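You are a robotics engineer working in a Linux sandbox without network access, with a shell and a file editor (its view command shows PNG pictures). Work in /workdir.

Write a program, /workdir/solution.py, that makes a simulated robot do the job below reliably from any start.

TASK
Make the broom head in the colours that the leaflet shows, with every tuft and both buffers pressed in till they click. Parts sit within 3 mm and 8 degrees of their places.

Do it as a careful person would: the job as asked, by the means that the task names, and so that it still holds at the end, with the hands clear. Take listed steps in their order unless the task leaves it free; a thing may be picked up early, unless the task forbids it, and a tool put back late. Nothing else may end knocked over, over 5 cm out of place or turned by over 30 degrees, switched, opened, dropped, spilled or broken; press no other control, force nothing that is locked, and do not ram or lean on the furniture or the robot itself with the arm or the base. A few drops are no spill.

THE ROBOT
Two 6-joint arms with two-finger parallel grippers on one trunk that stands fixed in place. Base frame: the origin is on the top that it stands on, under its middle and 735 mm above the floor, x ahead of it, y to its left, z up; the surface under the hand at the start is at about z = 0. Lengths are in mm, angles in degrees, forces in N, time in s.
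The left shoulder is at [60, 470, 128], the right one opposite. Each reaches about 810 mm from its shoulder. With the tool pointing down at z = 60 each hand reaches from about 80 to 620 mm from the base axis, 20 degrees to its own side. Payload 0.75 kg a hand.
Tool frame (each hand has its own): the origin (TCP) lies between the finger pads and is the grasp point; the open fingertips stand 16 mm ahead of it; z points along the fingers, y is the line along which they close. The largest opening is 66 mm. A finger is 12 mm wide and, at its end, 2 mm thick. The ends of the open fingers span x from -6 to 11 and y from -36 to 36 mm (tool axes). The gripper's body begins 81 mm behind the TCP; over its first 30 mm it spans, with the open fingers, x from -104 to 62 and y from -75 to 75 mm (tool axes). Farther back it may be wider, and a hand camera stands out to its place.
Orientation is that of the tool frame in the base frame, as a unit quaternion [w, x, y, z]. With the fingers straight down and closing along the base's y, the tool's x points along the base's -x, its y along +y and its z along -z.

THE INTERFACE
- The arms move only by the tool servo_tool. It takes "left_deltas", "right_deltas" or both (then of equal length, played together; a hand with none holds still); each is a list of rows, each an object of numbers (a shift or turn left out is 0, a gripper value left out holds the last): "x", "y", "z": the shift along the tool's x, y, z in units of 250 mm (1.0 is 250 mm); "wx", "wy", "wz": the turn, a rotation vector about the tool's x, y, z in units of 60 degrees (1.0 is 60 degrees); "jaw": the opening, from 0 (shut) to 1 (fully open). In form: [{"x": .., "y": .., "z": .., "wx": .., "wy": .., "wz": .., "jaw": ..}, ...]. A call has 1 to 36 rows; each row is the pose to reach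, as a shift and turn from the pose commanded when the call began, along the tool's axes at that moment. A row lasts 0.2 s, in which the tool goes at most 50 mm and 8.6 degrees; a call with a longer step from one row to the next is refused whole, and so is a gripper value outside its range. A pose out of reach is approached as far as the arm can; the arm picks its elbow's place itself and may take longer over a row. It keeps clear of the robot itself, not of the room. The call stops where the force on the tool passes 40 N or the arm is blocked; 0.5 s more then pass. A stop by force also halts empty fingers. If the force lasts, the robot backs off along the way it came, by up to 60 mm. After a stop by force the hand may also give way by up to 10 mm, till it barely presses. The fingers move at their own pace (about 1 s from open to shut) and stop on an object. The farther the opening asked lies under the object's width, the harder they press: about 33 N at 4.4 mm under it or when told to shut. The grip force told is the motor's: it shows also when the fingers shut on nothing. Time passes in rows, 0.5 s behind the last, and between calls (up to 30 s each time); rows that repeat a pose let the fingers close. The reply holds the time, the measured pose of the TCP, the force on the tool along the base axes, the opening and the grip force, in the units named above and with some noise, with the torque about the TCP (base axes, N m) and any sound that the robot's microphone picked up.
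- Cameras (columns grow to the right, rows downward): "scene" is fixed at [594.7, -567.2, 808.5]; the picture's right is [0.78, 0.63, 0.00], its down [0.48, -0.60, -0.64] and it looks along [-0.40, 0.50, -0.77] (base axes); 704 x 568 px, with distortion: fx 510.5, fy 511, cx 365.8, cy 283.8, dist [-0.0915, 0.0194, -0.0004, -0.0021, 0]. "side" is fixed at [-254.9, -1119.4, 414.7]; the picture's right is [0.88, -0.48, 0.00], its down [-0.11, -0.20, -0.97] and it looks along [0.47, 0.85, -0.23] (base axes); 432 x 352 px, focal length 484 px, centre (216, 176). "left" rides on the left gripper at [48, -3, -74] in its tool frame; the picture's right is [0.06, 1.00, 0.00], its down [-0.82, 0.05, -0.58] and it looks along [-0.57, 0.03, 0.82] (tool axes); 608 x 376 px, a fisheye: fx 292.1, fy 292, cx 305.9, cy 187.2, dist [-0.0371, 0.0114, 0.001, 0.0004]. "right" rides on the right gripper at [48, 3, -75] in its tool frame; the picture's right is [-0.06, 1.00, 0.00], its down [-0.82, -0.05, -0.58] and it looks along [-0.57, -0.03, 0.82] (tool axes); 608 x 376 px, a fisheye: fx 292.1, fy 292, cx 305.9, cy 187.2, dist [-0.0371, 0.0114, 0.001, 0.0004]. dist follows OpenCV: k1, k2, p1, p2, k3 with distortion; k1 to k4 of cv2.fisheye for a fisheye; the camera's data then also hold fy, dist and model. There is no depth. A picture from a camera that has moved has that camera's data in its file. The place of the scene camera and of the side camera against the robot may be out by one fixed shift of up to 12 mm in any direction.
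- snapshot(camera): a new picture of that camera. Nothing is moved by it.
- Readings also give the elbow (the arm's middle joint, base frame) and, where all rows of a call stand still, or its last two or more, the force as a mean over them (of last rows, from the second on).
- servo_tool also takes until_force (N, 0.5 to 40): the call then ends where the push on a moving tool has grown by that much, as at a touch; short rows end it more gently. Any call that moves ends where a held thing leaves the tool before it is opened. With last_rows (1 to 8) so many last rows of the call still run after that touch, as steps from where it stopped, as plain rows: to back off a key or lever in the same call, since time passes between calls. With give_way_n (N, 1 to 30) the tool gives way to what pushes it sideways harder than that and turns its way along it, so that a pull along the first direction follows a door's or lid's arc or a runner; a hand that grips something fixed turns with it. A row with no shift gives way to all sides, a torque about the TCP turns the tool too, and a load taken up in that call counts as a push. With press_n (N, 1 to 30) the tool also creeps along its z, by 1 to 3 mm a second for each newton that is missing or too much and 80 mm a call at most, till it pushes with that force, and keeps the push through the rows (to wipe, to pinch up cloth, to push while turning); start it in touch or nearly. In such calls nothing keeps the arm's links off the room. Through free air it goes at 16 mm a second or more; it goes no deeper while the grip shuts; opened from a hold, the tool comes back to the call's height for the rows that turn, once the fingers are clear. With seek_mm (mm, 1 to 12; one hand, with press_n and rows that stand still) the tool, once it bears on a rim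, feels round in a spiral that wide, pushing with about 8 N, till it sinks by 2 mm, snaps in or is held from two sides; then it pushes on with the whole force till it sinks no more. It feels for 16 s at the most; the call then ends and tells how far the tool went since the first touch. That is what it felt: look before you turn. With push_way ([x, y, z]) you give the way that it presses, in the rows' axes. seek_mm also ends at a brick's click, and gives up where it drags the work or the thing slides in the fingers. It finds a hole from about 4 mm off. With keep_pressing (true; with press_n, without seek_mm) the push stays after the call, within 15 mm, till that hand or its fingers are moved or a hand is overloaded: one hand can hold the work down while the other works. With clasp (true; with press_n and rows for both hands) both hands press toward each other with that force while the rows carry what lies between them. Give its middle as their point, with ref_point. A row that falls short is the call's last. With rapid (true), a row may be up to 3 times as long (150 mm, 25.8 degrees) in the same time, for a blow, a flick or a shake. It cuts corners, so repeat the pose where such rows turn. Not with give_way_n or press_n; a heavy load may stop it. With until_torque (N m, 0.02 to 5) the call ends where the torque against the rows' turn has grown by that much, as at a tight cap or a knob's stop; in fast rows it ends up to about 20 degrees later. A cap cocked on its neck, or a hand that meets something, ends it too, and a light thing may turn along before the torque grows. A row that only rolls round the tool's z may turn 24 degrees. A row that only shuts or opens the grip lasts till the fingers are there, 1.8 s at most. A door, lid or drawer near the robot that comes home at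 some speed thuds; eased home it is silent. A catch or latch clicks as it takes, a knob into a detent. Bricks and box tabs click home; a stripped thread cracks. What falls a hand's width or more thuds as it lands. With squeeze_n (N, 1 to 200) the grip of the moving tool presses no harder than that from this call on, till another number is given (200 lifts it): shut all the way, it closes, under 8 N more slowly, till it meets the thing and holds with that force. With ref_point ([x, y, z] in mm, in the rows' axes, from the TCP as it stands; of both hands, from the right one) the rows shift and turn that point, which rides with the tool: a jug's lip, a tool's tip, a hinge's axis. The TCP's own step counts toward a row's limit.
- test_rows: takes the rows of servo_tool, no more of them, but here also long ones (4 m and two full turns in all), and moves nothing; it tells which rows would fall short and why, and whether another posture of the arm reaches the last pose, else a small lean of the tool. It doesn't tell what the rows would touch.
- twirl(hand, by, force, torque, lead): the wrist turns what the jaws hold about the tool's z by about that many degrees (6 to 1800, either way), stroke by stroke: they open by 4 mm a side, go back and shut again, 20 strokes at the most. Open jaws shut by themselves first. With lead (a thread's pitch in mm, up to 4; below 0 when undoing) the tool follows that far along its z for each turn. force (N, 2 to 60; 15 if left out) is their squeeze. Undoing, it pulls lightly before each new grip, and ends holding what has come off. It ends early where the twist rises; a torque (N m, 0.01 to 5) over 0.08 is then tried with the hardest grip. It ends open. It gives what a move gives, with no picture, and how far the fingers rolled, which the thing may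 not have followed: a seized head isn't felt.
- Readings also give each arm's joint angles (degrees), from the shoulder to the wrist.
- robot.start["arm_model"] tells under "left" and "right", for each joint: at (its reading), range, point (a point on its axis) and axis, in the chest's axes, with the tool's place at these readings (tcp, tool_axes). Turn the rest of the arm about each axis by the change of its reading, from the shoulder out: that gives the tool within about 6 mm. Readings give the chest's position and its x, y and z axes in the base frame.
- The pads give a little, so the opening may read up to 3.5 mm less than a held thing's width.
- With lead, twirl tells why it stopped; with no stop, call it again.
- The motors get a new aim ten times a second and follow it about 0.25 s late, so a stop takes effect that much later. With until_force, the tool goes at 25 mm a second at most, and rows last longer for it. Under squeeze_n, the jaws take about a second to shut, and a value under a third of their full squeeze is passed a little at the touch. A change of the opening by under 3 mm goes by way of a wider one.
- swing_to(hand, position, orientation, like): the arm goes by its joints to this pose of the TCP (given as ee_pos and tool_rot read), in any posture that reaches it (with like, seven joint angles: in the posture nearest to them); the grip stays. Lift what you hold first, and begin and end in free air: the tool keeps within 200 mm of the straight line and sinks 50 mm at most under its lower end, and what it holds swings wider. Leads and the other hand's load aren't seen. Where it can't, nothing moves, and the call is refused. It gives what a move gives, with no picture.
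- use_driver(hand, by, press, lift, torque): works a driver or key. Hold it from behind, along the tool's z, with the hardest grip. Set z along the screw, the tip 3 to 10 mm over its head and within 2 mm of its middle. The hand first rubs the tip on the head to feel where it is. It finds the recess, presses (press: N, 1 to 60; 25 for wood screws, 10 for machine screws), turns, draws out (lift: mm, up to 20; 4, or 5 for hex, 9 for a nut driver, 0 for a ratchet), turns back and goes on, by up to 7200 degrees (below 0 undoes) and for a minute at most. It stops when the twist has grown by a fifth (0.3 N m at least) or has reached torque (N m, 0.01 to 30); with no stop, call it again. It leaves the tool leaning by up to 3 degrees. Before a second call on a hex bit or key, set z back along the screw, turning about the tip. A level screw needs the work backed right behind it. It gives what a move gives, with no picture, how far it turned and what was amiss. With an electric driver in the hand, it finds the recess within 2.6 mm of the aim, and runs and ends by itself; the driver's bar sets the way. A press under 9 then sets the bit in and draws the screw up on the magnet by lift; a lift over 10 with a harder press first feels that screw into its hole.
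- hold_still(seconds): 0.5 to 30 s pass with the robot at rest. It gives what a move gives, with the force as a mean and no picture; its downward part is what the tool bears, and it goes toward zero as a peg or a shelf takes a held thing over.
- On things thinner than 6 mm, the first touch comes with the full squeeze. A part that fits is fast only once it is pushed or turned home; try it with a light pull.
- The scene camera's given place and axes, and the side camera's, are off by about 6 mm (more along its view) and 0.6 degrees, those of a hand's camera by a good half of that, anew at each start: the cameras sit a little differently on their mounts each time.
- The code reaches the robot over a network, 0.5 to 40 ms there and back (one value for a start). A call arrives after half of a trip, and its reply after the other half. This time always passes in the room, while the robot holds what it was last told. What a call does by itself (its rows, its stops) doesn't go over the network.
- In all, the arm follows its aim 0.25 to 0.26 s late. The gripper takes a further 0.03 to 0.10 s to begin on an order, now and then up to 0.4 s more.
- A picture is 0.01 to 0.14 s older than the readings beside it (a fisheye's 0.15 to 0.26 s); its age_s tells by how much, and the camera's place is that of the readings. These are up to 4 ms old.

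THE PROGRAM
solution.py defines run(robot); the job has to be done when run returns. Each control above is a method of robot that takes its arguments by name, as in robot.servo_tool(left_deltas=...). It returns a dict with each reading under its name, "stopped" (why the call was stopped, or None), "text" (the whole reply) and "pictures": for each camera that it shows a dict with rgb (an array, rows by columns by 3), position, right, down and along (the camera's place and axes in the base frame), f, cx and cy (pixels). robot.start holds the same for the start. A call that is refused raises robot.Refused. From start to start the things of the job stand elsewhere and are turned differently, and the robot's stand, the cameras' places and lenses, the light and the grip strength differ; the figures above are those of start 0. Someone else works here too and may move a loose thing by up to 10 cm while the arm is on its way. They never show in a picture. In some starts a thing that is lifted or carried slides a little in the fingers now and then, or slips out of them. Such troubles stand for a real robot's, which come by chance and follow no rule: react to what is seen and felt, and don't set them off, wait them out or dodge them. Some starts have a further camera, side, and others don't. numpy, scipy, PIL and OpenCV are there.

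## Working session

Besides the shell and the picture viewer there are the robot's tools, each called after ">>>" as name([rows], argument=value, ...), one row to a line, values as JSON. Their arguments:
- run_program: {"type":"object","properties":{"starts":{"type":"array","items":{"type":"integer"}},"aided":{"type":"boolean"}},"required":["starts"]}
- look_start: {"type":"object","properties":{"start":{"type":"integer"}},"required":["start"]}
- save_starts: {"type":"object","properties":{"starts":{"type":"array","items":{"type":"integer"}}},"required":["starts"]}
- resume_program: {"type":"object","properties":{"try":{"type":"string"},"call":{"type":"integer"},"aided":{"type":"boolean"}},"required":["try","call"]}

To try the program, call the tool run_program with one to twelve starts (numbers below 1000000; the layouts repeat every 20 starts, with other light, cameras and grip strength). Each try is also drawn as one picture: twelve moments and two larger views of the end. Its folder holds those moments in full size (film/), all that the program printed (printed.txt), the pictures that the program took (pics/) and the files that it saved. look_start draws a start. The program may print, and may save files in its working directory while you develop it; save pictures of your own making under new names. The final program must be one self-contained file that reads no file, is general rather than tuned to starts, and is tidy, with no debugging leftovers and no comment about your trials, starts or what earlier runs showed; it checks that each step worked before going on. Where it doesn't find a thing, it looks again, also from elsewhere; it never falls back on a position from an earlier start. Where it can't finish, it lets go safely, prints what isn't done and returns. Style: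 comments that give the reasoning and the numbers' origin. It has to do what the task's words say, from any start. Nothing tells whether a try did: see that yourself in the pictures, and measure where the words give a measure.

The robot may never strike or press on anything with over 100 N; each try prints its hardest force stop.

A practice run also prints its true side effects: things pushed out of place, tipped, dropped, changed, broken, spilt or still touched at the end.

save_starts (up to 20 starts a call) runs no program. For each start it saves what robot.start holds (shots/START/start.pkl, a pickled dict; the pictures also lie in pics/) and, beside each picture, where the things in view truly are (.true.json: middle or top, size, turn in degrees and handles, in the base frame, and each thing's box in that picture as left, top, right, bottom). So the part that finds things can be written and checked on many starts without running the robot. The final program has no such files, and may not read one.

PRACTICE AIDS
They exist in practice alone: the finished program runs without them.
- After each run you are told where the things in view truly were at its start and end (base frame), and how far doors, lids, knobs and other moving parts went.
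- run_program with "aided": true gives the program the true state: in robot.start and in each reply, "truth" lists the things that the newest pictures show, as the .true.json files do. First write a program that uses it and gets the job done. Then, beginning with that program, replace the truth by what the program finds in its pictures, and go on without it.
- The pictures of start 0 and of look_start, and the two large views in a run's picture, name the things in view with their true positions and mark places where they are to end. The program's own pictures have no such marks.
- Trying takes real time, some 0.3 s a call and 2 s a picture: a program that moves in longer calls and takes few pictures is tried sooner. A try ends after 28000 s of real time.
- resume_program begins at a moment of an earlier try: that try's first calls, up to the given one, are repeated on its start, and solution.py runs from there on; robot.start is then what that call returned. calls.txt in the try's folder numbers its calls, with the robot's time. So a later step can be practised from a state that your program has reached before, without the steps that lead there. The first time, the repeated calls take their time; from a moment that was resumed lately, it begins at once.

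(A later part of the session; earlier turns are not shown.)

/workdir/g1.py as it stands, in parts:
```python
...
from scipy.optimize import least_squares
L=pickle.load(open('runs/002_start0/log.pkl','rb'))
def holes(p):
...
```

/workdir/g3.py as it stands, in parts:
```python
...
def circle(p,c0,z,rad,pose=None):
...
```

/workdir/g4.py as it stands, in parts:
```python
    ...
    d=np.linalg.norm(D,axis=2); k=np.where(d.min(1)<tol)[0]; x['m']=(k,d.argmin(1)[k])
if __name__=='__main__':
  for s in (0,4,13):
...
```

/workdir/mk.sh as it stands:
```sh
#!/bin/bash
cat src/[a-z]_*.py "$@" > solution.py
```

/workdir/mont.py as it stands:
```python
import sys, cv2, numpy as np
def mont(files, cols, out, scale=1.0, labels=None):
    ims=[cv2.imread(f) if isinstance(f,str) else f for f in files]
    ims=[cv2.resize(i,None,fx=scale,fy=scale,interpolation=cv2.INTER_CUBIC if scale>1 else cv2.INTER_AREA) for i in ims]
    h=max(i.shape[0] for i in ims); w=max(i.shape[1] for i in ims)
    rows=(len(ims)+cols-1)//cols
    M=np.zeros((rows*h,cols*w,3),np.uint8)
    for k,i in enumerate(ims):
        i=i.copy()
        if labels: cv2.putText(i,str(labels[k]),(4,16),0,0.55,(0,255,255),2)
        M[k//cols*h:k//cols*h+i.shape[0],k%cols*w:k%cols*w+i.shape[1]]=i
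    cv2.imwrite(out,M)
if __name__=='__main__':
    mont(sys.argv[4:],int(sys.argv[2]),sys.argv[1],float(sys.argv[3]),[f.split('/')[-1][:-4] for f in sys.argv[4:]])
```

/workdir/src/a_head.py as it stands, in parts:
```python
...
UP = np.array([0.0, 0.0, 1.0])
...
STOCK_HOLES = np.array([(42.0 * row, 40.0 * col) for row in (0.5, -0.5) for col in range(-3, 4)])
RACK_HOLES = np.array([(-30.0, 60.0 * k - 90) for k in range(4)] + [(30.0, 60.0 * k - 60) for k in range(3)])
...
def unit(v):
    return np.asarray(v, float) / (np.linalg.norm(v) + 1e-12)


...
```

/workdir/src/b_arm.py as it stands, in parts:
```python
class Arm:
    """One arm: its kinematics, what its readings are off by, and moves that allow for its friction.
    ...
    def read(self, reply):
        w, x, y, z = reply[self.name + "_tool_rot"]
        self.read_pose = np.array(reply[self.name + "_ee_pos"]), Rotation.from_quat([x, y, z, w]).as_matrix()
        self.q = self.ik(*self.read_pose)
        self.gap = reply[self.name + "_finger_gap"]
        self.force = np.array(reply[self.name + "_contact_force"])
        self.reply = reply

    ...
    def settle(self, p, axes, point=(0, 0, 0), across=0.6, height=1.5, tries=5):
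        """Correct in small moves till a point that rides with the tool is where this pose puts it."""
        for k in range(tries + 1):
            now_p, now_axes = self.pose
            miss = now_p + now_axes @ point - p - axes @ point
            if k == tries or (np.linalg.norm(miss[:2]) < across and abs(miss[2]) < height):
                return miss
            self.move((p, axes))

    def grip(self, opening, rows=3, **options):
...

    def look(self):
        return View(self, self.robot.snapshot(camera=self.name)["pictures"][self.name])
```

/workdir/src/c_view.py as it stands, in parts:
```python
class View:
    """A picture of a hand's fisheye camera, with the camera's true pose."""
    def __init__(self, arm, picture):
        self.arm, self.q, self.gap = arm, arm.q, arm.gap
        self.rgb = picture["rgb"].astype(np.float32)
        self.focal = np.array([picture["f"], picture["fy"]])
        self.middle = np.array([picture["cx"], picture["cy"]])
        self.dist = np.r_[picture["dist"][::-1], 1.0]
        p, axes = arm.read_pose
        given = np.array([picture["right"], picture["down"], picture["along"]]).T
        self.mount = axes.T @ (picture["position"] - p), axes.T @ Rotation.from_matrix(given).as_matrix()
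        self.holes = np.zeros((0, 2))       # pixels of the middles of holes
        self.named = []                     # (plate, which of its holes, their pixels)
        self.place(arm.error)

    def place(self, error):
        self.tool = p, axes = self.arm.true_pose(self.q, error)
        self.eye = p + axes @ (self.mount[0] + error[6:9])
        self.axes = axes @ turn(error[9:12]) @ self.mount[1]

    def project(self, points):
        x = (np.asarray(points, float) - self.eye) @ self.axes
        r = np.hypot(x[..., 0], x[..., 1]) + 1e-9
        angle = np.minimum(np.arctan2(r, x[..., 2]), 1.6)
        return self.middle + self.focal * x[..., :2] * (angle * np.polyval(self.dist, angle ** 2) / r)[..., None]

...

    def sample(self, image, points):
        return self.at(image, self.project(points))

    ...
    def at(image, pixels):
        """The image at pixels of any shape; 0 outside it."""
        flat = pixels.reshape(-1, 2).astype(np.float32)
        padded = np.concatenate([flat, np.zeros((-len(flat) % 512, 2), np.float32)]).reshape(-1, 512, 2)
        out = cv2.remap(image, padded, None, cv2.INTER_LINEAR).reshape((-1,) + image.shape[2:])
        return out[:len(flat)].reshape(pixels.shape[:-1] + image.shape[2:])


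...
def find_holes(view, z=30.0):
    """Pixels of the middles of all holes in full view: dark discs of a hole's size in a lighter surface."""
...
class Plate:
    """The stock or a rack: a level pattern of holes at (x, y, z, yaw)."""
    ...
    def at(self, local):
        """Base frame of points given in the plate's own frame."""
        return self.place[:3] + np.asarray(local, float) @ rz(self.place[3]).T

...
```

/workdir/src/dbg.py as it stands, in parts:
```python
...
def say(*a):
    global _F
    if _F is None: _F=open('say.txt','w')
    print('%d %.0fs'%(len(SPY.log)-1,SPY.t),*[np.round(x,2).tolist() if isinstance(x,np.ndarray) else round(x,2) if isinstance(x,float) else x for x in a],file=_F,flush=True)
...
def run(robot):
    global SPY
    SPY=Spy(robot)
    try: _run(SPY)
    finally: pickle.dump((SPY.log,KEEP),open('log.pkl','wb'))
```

>>> run_program(starts=[0], aided=true)

```text
start 0: the program ran to its end; ended at 183 s after 177 calls; force stops 0; side effects: none; picture: runs/004_start0/film.png
truly, at the start (base frame, mm): cream tuft middle [442.0, 222.0, 52.0], turned -105.0 degrees; cream tuft middle [431.0, 50.0, 52.0], turned -146.0 degrees; cream tuft middle [492.0, -181.0, 52.0], turned 169.0 degrees; cream tuft middle [389.0, 356.0, 52.0], turned -37.0 degrees; cream tuft middle [277.0, 340.0, 52.0], turned -142.0 degrees; cream tuft middle [489.0, 203.0, 52.0], turned -110.0 degrees; golden tuft middle [475.0, -134.0, 52.0], turned 113.0 degrees; golden tuft middle [426.0, -136.0, 52.0], turned 140.0 degrees; golden tuft middle [291.0, -349.0, 52.0], turned -60.0 degrees; golden tuft middle [508.0, -299.0, 52.0], turned -86.0 degrees; dark brown tuft middle [419.0, 3.0, 52.0], turned 23.0 degrees; dark brown tuft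 middle [422.0, -411.0, 52.0], turned 90.0 degrees; dark brown tuft middle [336.0, -424.0, 52.0], turned -122.0 degrees; dark brown tuft middle [322.0, 185.0, 52.0], turned -77.0 degrees; rubber buffer middle [288.0, 245.0, 20.0], turned -88.0 degrees; rubber buffer middle [316.0, -281.0, 20.0], turned 147.0 degrees
truly, at the end (base frame, mm): cream tuft middle [442.0, 222.0, 52.0], turned -105.0 degrees; cream tuft middle [431.0, 50.0, 52.0], turned -146.0 degrees; cream tuft middle [492.0, -181.0, 52.0], turned 169.0 degrees; cream tuft middle [389.0, 356.0, 52.0], turned -37.0 degrees; cream tuft middle [277.0, 340.0, 52.0], turned -142.0 degrees; cream tuft middle [489.0, 203.0, 52.0], turned -110.0 degrees; golden tuft middle [475.0, -134.0, 52.0], turned 113.0 degrees; golden tuft middle [186.0, -14.0, 28.0], turned -72.0 degrees; golden tuft middle [324.0, -2.0, 34.0], turned -54.0 degrees; golden tuft middle [508.0, -299.0, 52.0], turned -86.0 degrees; dark brown tuft middle [419.0, 3.0, 52.0], turned 23.0 degrees; dark brown tuft middle [276.0, -151.0, 46.0], turned -20.0 degrees; dark brown tuft middle [253.0, -97.0, 46.0], turned -50.0 degrees; dark brown tuft middle [322.0, 185.0, 52.0], turned -77.0 degrees; rubber buffer middle [288.0, 245.0, 20.0], turned -88.0 degrees; rubber buffer middle [316.0, -281.0, 20.0], turned 147.0 degrees
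```

```bash
cd /workdir; d=$(ls -dt runs/* | head -1); echo $d; cut -c1-260 $d/say.txt
```

```text
runs/004_start0
4 7s left 14 [266.5, -29.3, 34.97, 0.96] [0.0, -0.29, 0.07, 1.21, 0.68, 0.0, -0.0, 0.0, -0.26, -0.03, -0.03, 0.0, -0.0, -0.0]
6 9s left 10 0 [263.62, -32.36, 34.9, -0.46] [0.0, 0.02, -0.33, 1.58, 0.65, 1.42, 3.28, -0.71, -1.0, 0.03, 0.22, 0.05, 0.04, 0.0] 1.46
8 12s left 11 0 [265.5, -31.91, 34.93, 0.44] [0.0, 0.19, -0.07, 1.77, 0.17, 0.52, 4.11, -0.52, -3.33, -0.11, 0.2, 0.02, -0.04, -0.02] 2.03
10 17s left 9 0 [264.71, -32.63, 35.09, 0.79] [0.0, 0.29, -0.17, 1.64, 0.18, 0.2, 4.16, -1.2, -3.83, -0.19, 0.27, 0.02, -0.09, 0.05] 1.66
12 20s left 7 1 [264.07, -31.71, 35.66, 0.76] [0.0, 0.32, -0.26, 1.59, 0.42, 0.24, 4.51, -0.57, -4.83, -0.02, 0.17, 0.01, 0.03, -0.04] 2.05
14 22s left 8 1 [265.84, -32.43, 35.63, 0.54] [0.01, 0.57, -0.66, 1.87, 0.51, 0.44, 4.22, -0.86, -4.36, -0.08, 0.3, 0.01, -0.12, 0.53] 1.86
17 28s right 11 [265.19, -32.75, 35.59, 0.45] [-0.0, 0.13, -0.76, 0.15, -1.29, -4.11, -1.49, 0.86, -0.23, -0.03, 0.04, -0.13, 0.0, 0.0]
19 32s right 9 1 [257.67, -35.67, 35.77, -0.35] [0.19, -1.01, 0.71, 1.15, -1.23, -3.11, -3.01, 1.46, 0.92, -0.27, -0.31, -0.11, -0.0, 0.01] 2.53
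21 35s right 9 1 [260.75, -34.42, 35.83, -0.0] [-0.13, -0.55, 0.13, 1.23, -1.15, -3.72, -3.28, 1.54, -0.35, -0.18, -0.3, -0.13, 0.11, -0.03] 1.87
23 40s right 9 2 [261.92, -34.06, 35.63, 0.11] [-0.19, -0.56, 0.15, 1.23, -1.29, -3.92, -3.8, 1.46, 0.18, -0.08, -0.25, -0.14, 0.04, -0.12] 2.45
25 43s right 5 2 [262.82, -33.67, 35.67, 0.22] [-0.23, -0.32, -0.14, 1.16, -1.16, -4.05, -3.71, 1.46, 0.3, -0.08, -0.26, -0.14, -0.09, -0.06] 2.16
27 46s right 5 2 [262.4, -33.98, 35.55, 0.18] [-0.2, -0.32, -0.1, 1.15, -1.13, -3.98, -3.64, 1.39, 0.13, -0.12, -0.28, -0.14, -0.08, -0.07] 2.68
31 52s settle [0.12, -0.45, -0.81]
33 53s down [0.58, 0.46, 0.42]
36 55s settle [0.12, -0.45, -0.18]
38 57s gap 20.5 32.7
41 59s {'name': 'golden tuft', 'centre': [290.0, -348.0, 161.0], 'size': [25.0, 25.0, 80.0], 'yaw': -61.0, 'tilt': 2, 'foot_top_z': [121.0, 202.0]} [290.85, -347.49, 190.12] 20.5
48 66s settle [0.18, -0.75, -1.57]
49 66s {'name': 'golden tuft', 'centre': [284.0, -33.0, 80.0], 'size': [25.0, 25.0, 80.0], 'yaw': -60.0, 'tilt': 2, 'foot_top_z': [40.0, 121.0]} [283.4, -33.91, 35.55]
50 66s 3 [-0.54, -1.58, 1.83] [0.6, 0.7, 0.5] 20.5
51 67s 6 [-1.0, -1.33, -0.18] [1.2, 1.1, 4.1] 20.5
52 68s 9 [-0.92, -0.95, -0.27] [0.8, 1.0, 8.7] 20.5
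53 69s 12 [-0.77, -0.54, -0.36] [0.7, -0.4, 10.5] 20.5
54 69s 15 [-0.18, 0.46, -0.44] [0.1, -1.0, 12.9] 20.5
55 70s 18 [0.24, 1.09, -0.53] [0.0, -1.8, 15.1] 20.5
56 71s 21 [1.11, 2.14, -0.31] [-0.7, -2.8, 14.6] 20.5
57 72s 24 [1.73, 2.76, -0.3] [0.9, -2.9, 18.9] 20.5
58 72s 27 [2.61, 3.72, -0.47] [0.7, -2.7, 19.9] 20.5
59 73s 30 [3.5, 4.9, -0.53] [1.1, -2.9, 23.2] 20.5
60 74s 33 [4.8, 6.19, -0.59] [0.7, -2.4, 26.0] 20.5
61 74s 36 [5.9, 7.59, -0.65] [0.8, -2.8, 27.3] 20.5
62 75s 39 [7.4, 9.37, -0.78] [1.6, -2.0, 29.3] 20.5
63 76s 42 [9.35, 11.77, -0.69] [2.9, -0.5, 30.5] 20.5
64 76s 45 [10.42, 13.6, -1.11] [3.5, -0.4, 32.7] 20.5
65 76s {'name': 'golden tuft', 'centre': [289.0, -26.0, 76.0], 'size': [25.0, 25.0, 80.0], 'yaw': -59.0, 'tilt': 9, 'foot_top_z': [34.0, 118.0]}
66 78s open [-3.14, -0.49, -38.39]
68 80s {'name': 'golden tuft', 'centre': [324.0, -2.0, 34.0], 'size': [25.0, 25.0, 80.0], 'yaw': -55.0, 'tilt': 104, 'foot_top_z': [8.0, 60.0]}
71 84s settle [0.43, -0.35, 0.35]
73 85s down [-0.72, -0.74, -0.99]
78 89s settle [-0.15, 0.27, -0.27]
80 91s gap 20.8 32.8
83 92s {'name': 'dark brown tuft', 'centre': [335.0, -421.0, 159.0], 'size': [25.0, 25.0, 80.0], 'yaw': -122.0, 'tilt': 1, 'foot_top_z': [119.0, 200.0]} [338.09, -420.23, 189.68] 20.8
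87 98s settle [0.11, 0.28, -1.44]
88 98s {'name': 'dark brown tuft', 'centre': [285.0, -73.0, 82.0], 'size': [25.0, 25.0, 80.0], 'yaw': -122.0, 'tilt': 2, 'foot_top_z': [41.0, 122.0]} [285.02, -73.91, 35.55]
89 98s 3 [1.57, 3.1, 4.6] [1.0, 2.5, 0.7] 20.8
90 99s 6 [2.34, 4.65, 4.64] [1.4, 1.8, 0.6] 20.8
91 100s 9 [1.95, 3.4, 0.81] [1.2, 2.8, -1.1] 20.8
92 100s 12 [2.87, 4.41, -0.47] [0.8, 2.1, 0.5] 20.8
93 101s 15 [2.61, 4.3, -1.16] [0.5, 1.1, 5.5] 20.8
94 102s 18 [2.69, 4.47, -1.24] [0.3, 1.1, 7.8] 20.8
95 102s 21 [2.87, 4.63, -1.22] [-0.5, 0.0, 10.6] 20.8
96 103s 24 [3.72, 5.6, -1.3] [-0.1, -1.1, 10.2] 20.8
97 104s 27 [4.89, 7.35, -1.14] [-0.5, -0.6, 13.6] 20.8
98 105s 30 [5.37, 8.11, -1.11] [0.0, -1.6, 16.2] 20.8
99 105s 33 [6.42, 8.96, -1.36] [-1.0, -2.5, 19.0] 20.5
100 106s 36 [6.83, 9.57, -1.42] [-1.3, -2.3, 20.6] 20.5
101 107s 39 [8.31, 11.41, -1.45] [-0.6, -2.1, 21.9] 20.5
102 108s 42 [9.63, 13.02, -1.49] [-0.9, -2.2, 23.2] 20.5
103 108s 45 [11.37, 14.77, -1.61] [-0.1, -1.0, 26.0] 20.5
104 108s {'name': 'dark brown tuft', 'centre': [291.0, -64.0, 76.0], 'size': [25.0, 25.0, 80.0], 'yaw': -120.0, 'tilt': 5, 'foot_top_z': [35.0, 117.0]}
105 110s open [3.5, 3.73, -28.91]
107 111s {'name': 'dark brown tuft', 'centre': [253.0, -97.0, 46.0], 'size': [25.0, 25.0, 80.0], 'yaw': -50.0, 'tilt': 86, 'foot_top_z': [26.0, 66.0]}
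114 118s settle [0.16, -0.0, 0.69]
116 120s down [-0.97, -0.37, -0.21]
117 120s settle [0.12, -0.34, -0.64]
119 122s gap 20.5 33.1
122 124s {'name': 'dark brown tuft', 'centre': [421.0, -410.0, 160.0], 'size': [25.0, 25.0, 80.0], 'yaw': 90.0, 'tilt': 2, 'foot_top_z': [120.0, 201.0]} [422.52, -409.14, 189.96] 20.5
129 131s settle [-1.68, 0.2, -1.07]
130 131s {'name': 'dark brown tuft', 'centre': [283.0, -109.0, 83.0], 'size': [25.0, 25.0, 80.0], 'yaw': 90.0, 'tilt': 2, 'foot_top_z': [42.0, 123.0]} [283.65, -110.91, 35.55]
131 132s 3 [-1.45, 0.54, 3.34] [2.4, 2.3, -0.6] 20.5
132 132s 6 [-1.25, 0.82, 2.25] [2.1, 2.7, 0.0] 20.5
133 133s 9 [-1.14, 0.81, 0.35] [0.6, 1.8, 0.5] 20.5
134 134s 12 [-0.46, 2.17, 0.08] [1.3, 0.7, 1.3] 20.5
135 135s 15 [-0.23, 2.5, -1.91] [0.7, 1.1, 4.5] 20.5
136 135s 18 [-0.03, 2.78, -2.0] [0.4, 0.5, 8.3] 20.5
137 136s 21 [0.45, 3.44, -2.07] [-0.2, -0.8, 11.1] 20.5
138 137s 24 [1.16, 3.94, -1.85] [-0.4, -0.7, 15.0] 20.5
139 137s 27 [2.61, 5.69, -2.0] [-0.5, -1.7, 16.5] 20.5
140 138s 30 [3.22, 6.4, -2.06] [-1.4, -1.5, 18.7] 20.5
141 139s 33 [4.51, 7.95, -1.92] [-0.7, -2.9, 20.9] 20.5
142 140s 36 [6.11, 10.01, -2.02] [-0.1, -1.4, 24.3] 20.5
143 140s 39 [7.9, 11.55, -1.95] [-0.6, -0.9, 25.4] 20.5
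144 141s 42 [9.24, 13.29, -2.08] [0.4, -1.0, 28.4] 20.5
145 142s 45 [11.32, 15.4, -2.56] [1.7, 0.8, 29.8] 20.5
146 142s {'name': 'dark brown tuft', 'centre': [290.0, -101.0, 76.0], 'size': [25.0, 25.0, 80.0], 'yaw': 91.0, 'tilt': 8, 'foot_top_z': [34.0, 118.0]}
147 143s open [0.99, 1.0, -30.8]
149 145s {'name': 'dark brown tuft', 'centre': [253.0, -97.0, 46.0], 'size': [25.0, 25.0, 80.0], 'yaw': -49.0, 'tilt': 86, 'foot_top_z': [26.0, 66.0]}
156 151s settle [0.97, -0.45, -0.07]
158 152s down [0.64, 1.19, 5.88]
159 152s settle [-0.43, 0.32, 0.15]
161 155s gap 20.8 33.2
164 156s {'name': 'golden tuft', 'centre': [425.0, -134.0, 159.0], 'size': [25.0, 25.0, 80.0], 'yaw': 140.0, 'tilt': 2, 'foot_top_z': [118.0, 199.0]} [426.46, -132.53, 188.34] 20.8
170 162s settle [0.48, -0.0, 1.07]
171 162s {'name': 'golden tuft', 'centre': [244.0, -31.0, 84.0], 'size': [25.0, 25.0, 80.0], 'yaw': 140.0, 'tilt': 2, 'foot_top_z': [44.0, 125.0]} [243.4, -32.04, 35.55]
173 180s    reply servo_tool {'the right tool went since the first touch': [1.9, 5.4, -0.6]}
173 180s [2.46, 5.65, -1.99] [0.6, -4.4, 7.4] time_s: 179.9
left_ee_pos: [295.4, 444.0, 285.1]
left_tool_rot: [0.014, 0.001, 1.0, -0.019]
left_contact_force: [-0.7, 0.2, 0.3]
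left_mean force: [0.04, -0.07, -0.01]
left_moment: [-0.01, -0.01, 0.01]
left_finger_gap: 66.0
left_grasp_force: 0.0
left_joint angles: [4.5, -23.3, 0.0, 102.2, 2.1, 99.4, 4.7]
left_elbow: [-4.0, 474.8, 427.0]
right_ee_pos: [247.2, -30.4, 99.7]
right_tool_rot: [0.005, -0.351, 0.936, -0.014]
right_contact_force: [0.6, -4.4, 7.4]
right_mean force: [-0.2, -1.21, 8.75]
right_moment: [-0.14, -0.07, 0.0]
right_finger_gap: 20.5
right_grasp_force: 32.9
right_joint angles: [67.6, 26.9, 0.0, 76.5, -1.6, 77.4, 26.9]
right_elbow: [132.1, -295.8, 368.9]
right joints allow a turn about the tool's z of: [140.0, -200.0]
the right tool went since the first touch: [1.9, 5.4, -0.6]
chest position: [-0.0, 0.2, 128.0]
chest axes: [[1.0, 0.0, 0.0001], [0.0, 1.0, 0.0], [-0.0001, 0.0, 1.0]]
174 180s {'name': 'golden tuft', 'centre': [245.0, -26.0, 76.0], 'size': [25.0, 25.0, 80.0], 'yaw': 143.0, 'tilt': 3, 'foot_top_z': [35.0, 117.0]}
175 181s open [-9.43, 10.26, -9.97]
177 183s {'name': 'golden tuft', 'centre': [186.0, -14.0, 28.0], 'size': [25.0, 25.0, 80.0], 'yaw': -72.0, 'tilt': 112, 'foot_top_z': [-3.0, 60.0]}
```

```bash
cd /workdir
python3 - <<'E'
import pickle,cv2
from mont import mont
L,K=pickle.load(open('runs/004_start0/log.pkl','rb'))
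ims=[];lab=[]
for i in (37,41,49,65,88,130,171,174):
    p=L[i][2]['pictures'].get('right'); 
    if p: ims.append(p['rgb'][40:240,230:370,::-1]); lab.append(i)
mont(ims,4,'v/a.png',2.4,lab)
E
```

```text
(no output)
```

View /workdir/v/a.png

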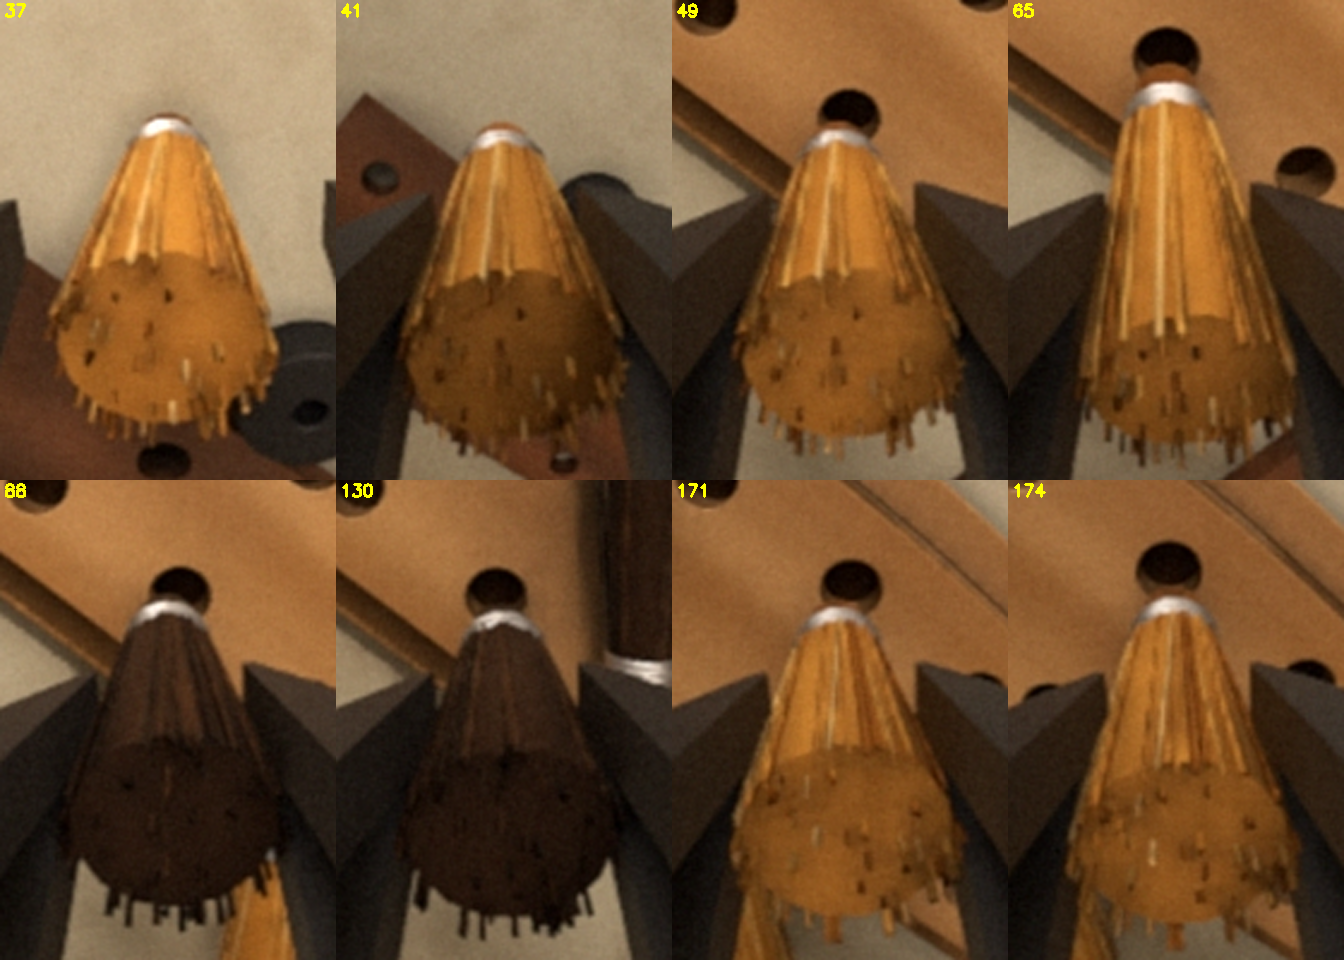

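```bash
cd /workdir
cat > dev.py <<'E'
import glob,pickle,cv2,numpy as np,json
np.set_printoptions(suppress=True,linewidth=170,precision=2)
for f in sorted(glob.glob('/workdir/src/[a-z]_*.py')): exec(compile(open(f).read(),f,'exec'))
from mont import mont
def load(d):
    o=pickle.load(open(f'/workdir/runs/{d}/log.pkl','rb'))
    if isinstance(o,list): return [('snapshot' if r['tag']=='snap' else r['tag'],{},r) for r in o],[]
    return o
def views(L,err=None):
    class R: start=L[0][2]
    arms={h:Arm(R,h) for h in('left','right')}; V={}
    if err is not None: arms['left'].error,arms['right'].error=err
    for i,(n,k,r) in enumerate(L):
        if 'left_ee_pos' in r:
            for a in arms.values(): a.read(r)
        for h in arms:
            if h in r.get('pictures',{}) and i>0: V[i]=View(arms[h],r['pictures'][h])
    return arms,V
def bgr(a): return np.clip(a,0,255).astype(np.uint8)[...,::-1].copy()
def truth(s):
    T={}
    for c in ('scene','left','right','side'):
        for t in json.load(open(f'/workdir/shots/{s%20}/pics/000_{c}.true.json'))['things']: T[(t['name'],tuple(t['centre']))]=t
    return list(T.values())
E
python3 - <<'E'
from dev import *
L,K=load('004_start0'); err=K[0][2]['err']
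L2,_=load('002_start0'); arms,V=views(L2,err)
ims=[]
for i,xy in((27,(426,-136)),(13,(426,-136)),(27,(492,-181)),(9,(419,3))):
    v=V[i]; c=np.r_[xy,12.]; f=unit((v.eye-c)*[1,1,0]); s=np.cross(UP,f)
    hs=np.arange(90,-8,-.125); ws=np.arange(-18,18,.125)
    for front in ((0,1) if i==27 and xy[0]==426 else (0,)):
        r=np.interp(hs,[0,12,18,76],[6,6,7,12])*front
        im=bgr(v.sample(v.rgb,c+hs[:,None,None]*UP+ws[None,:,None]*s+r[:,None,None]*f)*1.3)
        for h in range(0,90,10): y=int((90-h)*8); cv2.line(im,(0,y),(20,y),(0,255,255)); cv2.putText(im,str(h),(22,y+4),0,.4,(0,255,255))
        for w in range(-15,16,5): x=int((w+18)*8); cv2.line(im,(x,770),(x,784),(0,255,255))
        ims.append(im)
cv2.imwrite('v/a.png',np.hstack(ims))
E
```

```text
(no output)
```

View /workdir/v/a.png

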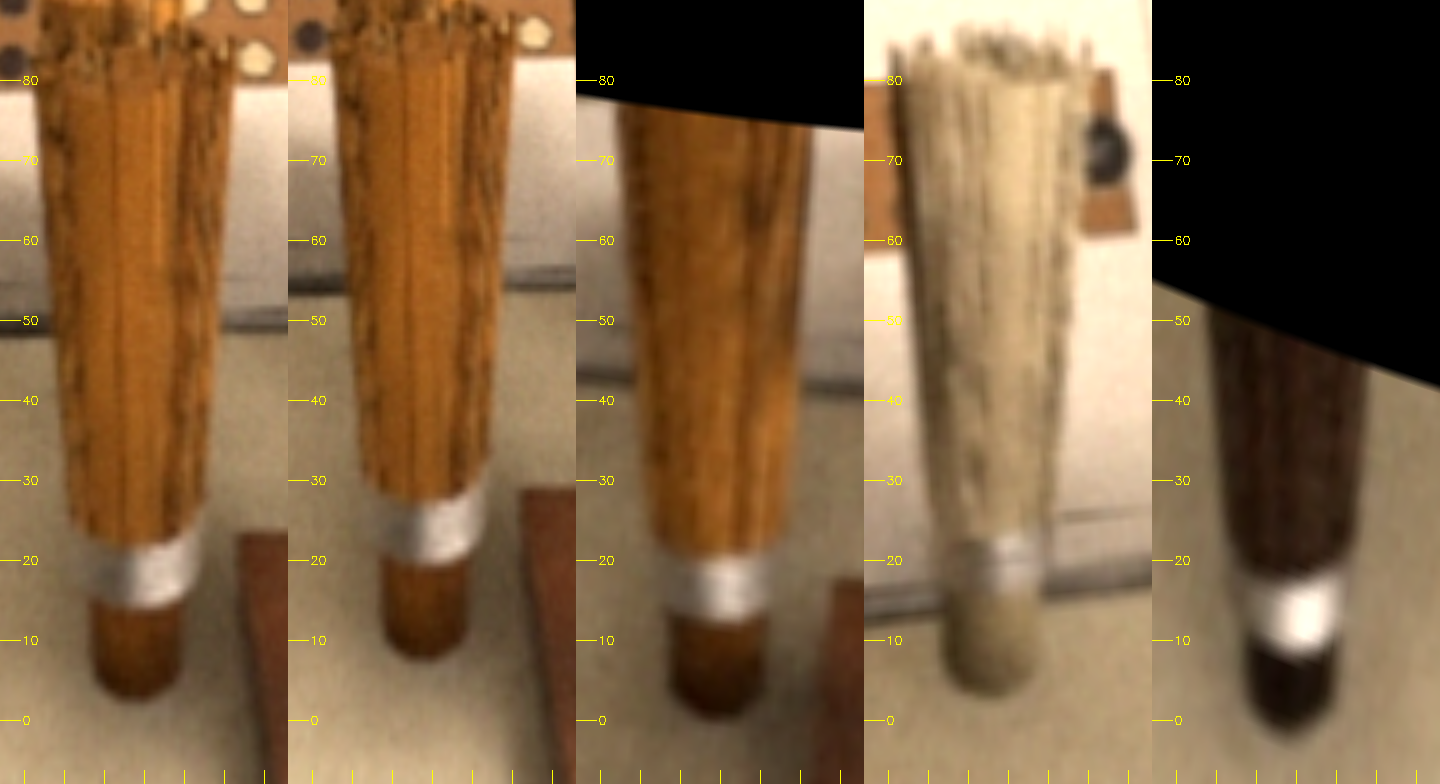

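```bash
cd /workdir; python3 - <<'E'
from dev import *
L,K=load('004_start0'); err=K[0][2]['err']; pl=K[0][2]['plates']
H=np.vstack([Plate(STOCK_HOLES,pl[0]).holes]+[Plate(RACK_HOLES,p).holes for p in pl[1:]])
for run in('002_start0','004_start0'):
  L2,_=load(run); arms,V=views(L2,err)
  for i,v in V.items():
    h=find_holes(v)
    if len(h)==0: continue
    P=v.project(H); d=np.linalg.norm(h[:,None]-P,axis=2); k=d.argmin(1); e=(h-P[k])[d.min(1)<15]
    if len(e) and (run[2]=='2' or i>28): print(run,i,len(e),np.median(e,0), L2[i][2]['pictures'][v.arm.name]['age_s'],end=' | ')
E
```

```text
002_start0 3 16 [0.12 0.1 ] 0.218 | 002_start0 5 13 [0.93 0.61] 0.212 | 002_start0 7 10 [-0.03 -1.33] 0.206 | 002_start0 9 7 [-0.09 -1.13] 0.201 | 002_start0 11 12 [-1.92  0.7 ] 0.229 | 002_start0 13 11 [-0.82 -0.57] 0.214 | 002_start0 16 3 [0.97 2.38] 0.202 | 002_start0 18 4 [ 0.1  -2.14] 0.197 | 002_start0 22 7 [-0.19 -1.85] 0.225 | 002_start0 24 5 [ 0.83 -1.48] 0.221 | 002_start0 27 6 [-0.49  4.03] 0.2 | 002_start0 30 14 [-0.45 -0.69] 0.202 | 002_start0 32 9 [-0.31  0.24] 0.197 | 002_start0 34 11 [0.08 0.09] 0.2 | 002_start0 36 12 [-0.06  0.03] 0.227 | 004_start0 32 4 [ 0.48 -7.  ] 0.217 | 004_start0 37 5 [ 0.36 -1.39] 0.206 | 004_start0 39 2 [-0.31  0.54] 0.199 | 004_start0 41 1 [-0.2  -0.34] 0.203 | 004_start0 49 7 [ 0.09 -1.79] 0.226 | 004_start0 65 6 [-0.46  1.18] 0.2 | 004_start0 68 14 [0.37 0.16] 0.212 | 004_start0 72 3 [ -0.72 -11.14] 0.219 | 004_start0 79 3 [0.34 1.25] 0.211 | 004_start0 81 1 [0.07 0.74] 0.205 | 004_start0 88 8 [0.1  0.96] 0.228 | 004_start0 104 7 [-0.14  1.84] 0.202 | 004_start0 107 11 [0.44 0.29] 0.214 | 004_start0 115 2 [1.05 0.01] 0.223 | 004_start0 118 1 [-0.62  1.6 ] 0.203 | 004_start0 120 1 [0.46 0.25] 0.197 | 004_start0 122 5 [0.34 0.37] 0.201 | 004_start0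 130 8 [0.   0.12] 0.2 | 004_start0 146 8 [-0.36  1.9 ] 0.227 | 004_start0 149 10 [-0.39  0.02] 0.22 | 004_start0 157 5 [-0.1  -0.27] 0.217 | 004_start0 160 2 [-0.99 -0.33] 0.211 | 004_start0 162 2 [0.42 1.02] 0.214 | 004_start0 164 8 [2.51 1.86] 0.199 | 004_start0 171 7 [-0.23  1.59] 0.223 | 004_start0 174 6 [0.33 0.36] 0.226 | 004_start0 177 11 [0.08 0.55] 0.205 | 
```

```bash
cd /workdir
python3 - <<'E'
s=open('src/b_arm.py').read()
s=s.replace('''    def look(self):
''','''    def look(self):
        """A picture is up to 0.26 s old, so the arm first stands still."""
        self.read(self.robot.hold_still(seconds=0.5))
''').replace("            self.move((p, axes))\n","            self.move((p, axes), rest=1)\n")
open('src/b_arm.py','w').write(s)
E
cat > src/d_fit.py <<'E'
# A tuft from the tip of its peg up: heights and radii of peg, metal ferrule and the cone of bristles.
PEG_R, FERRULE_R, FERRULE_FROM, FERRULE_TO = 5.8, 7.7, 12.0, 20.3
CONE_FOOT_R, CONE_TOP_R, CONE_TO, TUFT_LENGTH = 7.9, 12.2, 76.0, 80.0
TAPER = (CONE_TOP_R - CONE_FOOT_R) / (CONE_TO - FERRULE_TO)
STRETCH = np.linspace(-1, 1, 7)         # an outline is made of stretches of seven points


def cone_radius(h):
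    return CONE_FOOT_R + TAPER * (h - FERRULE_TO)


def tuft_outline(eye, tip, axis):
    """Stretches of the edges that an eye sees on a tuft, and how much each counts."""
    toward = eye - tip
    up = toward @ axis
    front = toward - up * axis
    away = np.linalg.norm(front) + 1e-9
    front = front / away
    side = np.cross(axis, front)
    # The cone's two outlines lie where the line of sight grazes it.
    graze = math.acos(np.clip((cone_radius(0) + TAPER * up) / away, -1, 1))
    flanks = np.array([27.0, 39, 51, 63])[:, None] + 6 * STRETCH
    pegs = np.array([6.0, 16.2])[:, None] + 3.5 * STRETCH
    heights, radii, angles = [], [], []
    for sign in (-1, 1):
        heights += [flanks, pegs]
        radii += [cone_radius(flanks), np.array([[PEG_R], [FERRULE_R]]) + 0 * pegs]
        angles += [sign * graze + 0 * flanks, sign * 1.45 + 0 * pegs]
    near = np.array([-0.8, 0.0, 0.8])[:, None] + 0.4 * STRETCH
    for h, r, arcs in ((0.5, PEG_R - 0.3, near), (FERRULE_FROM, FERRULE_R, near), (FERRULE_TO, CONE_FOOT_R, near),
                       (CONE_TO, CONE_TOP_R, near), (CONE_TO + 1, CONE_TOP_R, near * 1.3 + np.pi)):
        heights.append(h + 0 * arcs)
        radii.append(r + 0 * arcs)
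        angles.append(arcs)
    h, r, a = (np.concatenate(x)[..., None] for x in (heights, radii, angles))
    # Seen from near its axis, the tuft's head hides its flanks and its peg.
    slant = away / (abs(up) + 1e-9)
    flank, peg = np.clip((slant - 0.17) / 0.1, 0, 1), np.clip((slant - 0.25) / 0.2, 0, 1)
    weights = np.array(([flank] * 4 + [peg / 2, peg / 2]) * 2 + [peg] * 3 + [2 * flank] * 6 + [0.5] * 6)
    return tip + h * axis + r * (np.cos(a) * front + np.sin(a) * side), weights


def edge_strength(view, outline, blur):
    """For each stretch, 0 to 1: how strongly the colour changes across it, in one sense all along."""
    pixels = view.project(outline)
    along = np.gradient(pixels, axis=-2)
    along /= np.linalg.norm(along, axis=-1, keepdims=True) + 1e-9
    du, dv = view.gradients(blur)
    across = view.at(du, pixels) * along[..., 1:] - view.at(dv, pixels) * along[..., :1]
    step = np.linalg.norm(across.mean(axis=-2), axis=-1) * blur
    return step / (step + 0.12)


def climb(score, start, steps, rounds):
    """Pattern search: the arguments near start with the highest score, and that score."""
    best, steps = np.array(start, float), np.array(steps, float)
    top = score(best)
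    for _ in range(rounds):
        for _ in range(12):
            before = top
            for move in np.concatenate([np.diag(steps), -np.diag(steps)]):
                value = score(best + move)
                if value > top:
                    best, top = best + move, value
            if top == before:
                break
        steps /= 2
    return best, top


E
python3 - <<'E'
s=open('src/c_view.py').read()
s=s.replace('''        self.place(arm.error)

''','''        self.slopes = {}
        self.place(arm.error)

''',1).replace('''    def sample(self, image, points):''','''    def gradients(self, blur):
        """Change per pixel, along rows and columns, of log brightness and (weighted up) of two hues."""
        if blur not in self.slopes:
            r, g, b = np.log(cv2.GaussianBlur(self.rgb, (0, 0), blur) + 15).transpose(2, 0, 1)
            dv, du = np.gradient(np.dstack([(r + g + b) / 3, 1.5 * (b - r), 1.5 * (g - r)]), axis=(0, 1))
            self.slopes[blur] = du.astype(np.float32), dv.astype(np.float32)
        return self.slopes[blur]

    def sample(self, image, points):''')
open('src/c_view.py','w').write(s)
E
cat > t1.py <<'E'
from dev import *
import time
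def fit_held(view,depth):
    p,axes=view.tool
    def pose(v):
        head=np.array([v[0],v[1],depth+v[4]-CONE_TO]); axis=unit(head-[v[2],v[3],depth+v[4]-16])
        return head-axis*CONE_TO,axis
    def score(v,blur):
        tip,axis=pose(v); o,w=tuft_outline(view.eye,p+axes@tip,axes@axis)
        return edge_strength(view,o,blur)@w-0.05*(v[1]/1.)**2-0.1*(v[4]/1)**2
    c=max(([2.5,0,x,y,0] for x in np.arange(-8,12,1.5) for y in np.arange(-6,6.1,1.5)),key=lambda v:score(v,2.))
    v,s=climb(lambda v:score(v,2.),c,[1,1,1,1,1],2)
    v,s=climb(lambda v:score(v,.8),v,[.4]*5,4)
    return (*pose(v),v,s)
def draw(view,o,box,sc,w=None):
    x0,y0,x1,y1=box; im=cv2.resize(bgr(view.rgb[y0:y1,x0:x1]),None,fx=sc,fy=sc,interpolation=cv2.INTER_CUBIC)
    for k,st in enumerate(view.project(o)):
        if w is None or w[k]>0:
            for u in st: cv2.circle(im,(int((u[0]-x0+.5)*sc),int((u[1]-y0+.5)*sc)),1,(0,255,0),-1)
    return im
if __name__=='__main__':
    L,K=load('004_start0'); err=K[0][2]['err']; arms,V=views(L,err); ims=[]
    for i in (39,41,49,65,81,83,88,120,122,130,164,171):
        v=V[i]; t=time.time(); tip,axis,x,s=fit_held(v,70); p,A=v.tool
        print(i,x,round(s,2),tip,axis,(p+A@(tip+40*axis)),round(time.time()-t,2))
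        ims.append(draw(v,tuft_outline(v.eye,p+A@tip,A@axis)[0],(240,60,360,240),2.6))
    mont(ims,6,'v/a.png')
E
python3 t1.py
```

```text
39 [ 0.4  0.7 -3.9 -1.9 -0.4] 12.23 [-5.03 -2.58 69.33] [ 0.07  0.04 -1.  ] [ 294.34 -347.02   51.63] 0.16
41 [-3.4   0.35 -2.15 -1.3  -0.2 ] 13.23 [-1.82 -1.74 69.75] [-0.02  0.03 -1.  ] [ 293.29 -346.05  160.35] 0.16
49 [-3.45  0.85 -2.05 -1.3   0.4 ] 14.32 [-1.68 -1.87 70.33] [-0.02  0.04 -1.  ] [287.59 -31.29  78.71] 0.16
65 [-3.35  0.15  8.25 -3.15 -0.55] 14.77 [11.06 -3.95 67.96] [-0.19  0.05 -0.98] [292.68 -25.27  74.54] 0.17
81 [ 1.9   0.6  -1.7  -1.3  -0.35] 11.31 [-2.65 -1.8  69.48] [ 0.06  0.03 -1.  ] [ 339.99 -421.58   53.42] 0.15
83 [-1.4   0.2  -0.5  -0.75  0.  ] 12.5 [-0.26 -1.   69.98] [-0.01  0.02 -1.  ] [ 339.12 -419.8   159.7 ] 0.15
88 [-0.45  0.6   1.75 -1.2  -0.7 ] 12.34 [ 2.33 -1.68 69.21] [-0.04  0.03 -1.  ] [286.66 -72.75  81.84] 0.14
120 [ 0.9  0.5 -3.6 -1.6 -1.1] 10.88 [-4.78 -2.15 68.64] [ 0.07  0.03 -1.  ] [ 425.76 -408.69   53.66] 0.15
122 [ 0.8  -0.2  -1.35  1.6  -0.35] 7.81 [-1.92  2.08 69.57] [ 0.04 -0.03 -1.  ] [ 422.22 -408.23  160.34] 0.14
130 [-1.8   0.9  -0.05 -1.5  -1.2 ] 11.47 [ 0.41 -2.14 68.71] [-0.03  0.04 -1.  ] [ 284.71 -108.95   82.19] 0.17
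164 [-0.6   0.8  -3.25 -1.55 -1.4 ] 12.94 [-3.95 -2.17 68.47] [ 0.04  0.04 -1.  ] [ 428.26 -131.43  159.79] 0.16
171 [-2.75  0.4   0.8  -1.1  -0.25] 11.67 [ 1.74 -1.5  69.59] [-0.06  0.02 -1.  ] [246.46 -30.09  82.58] 0.1
```

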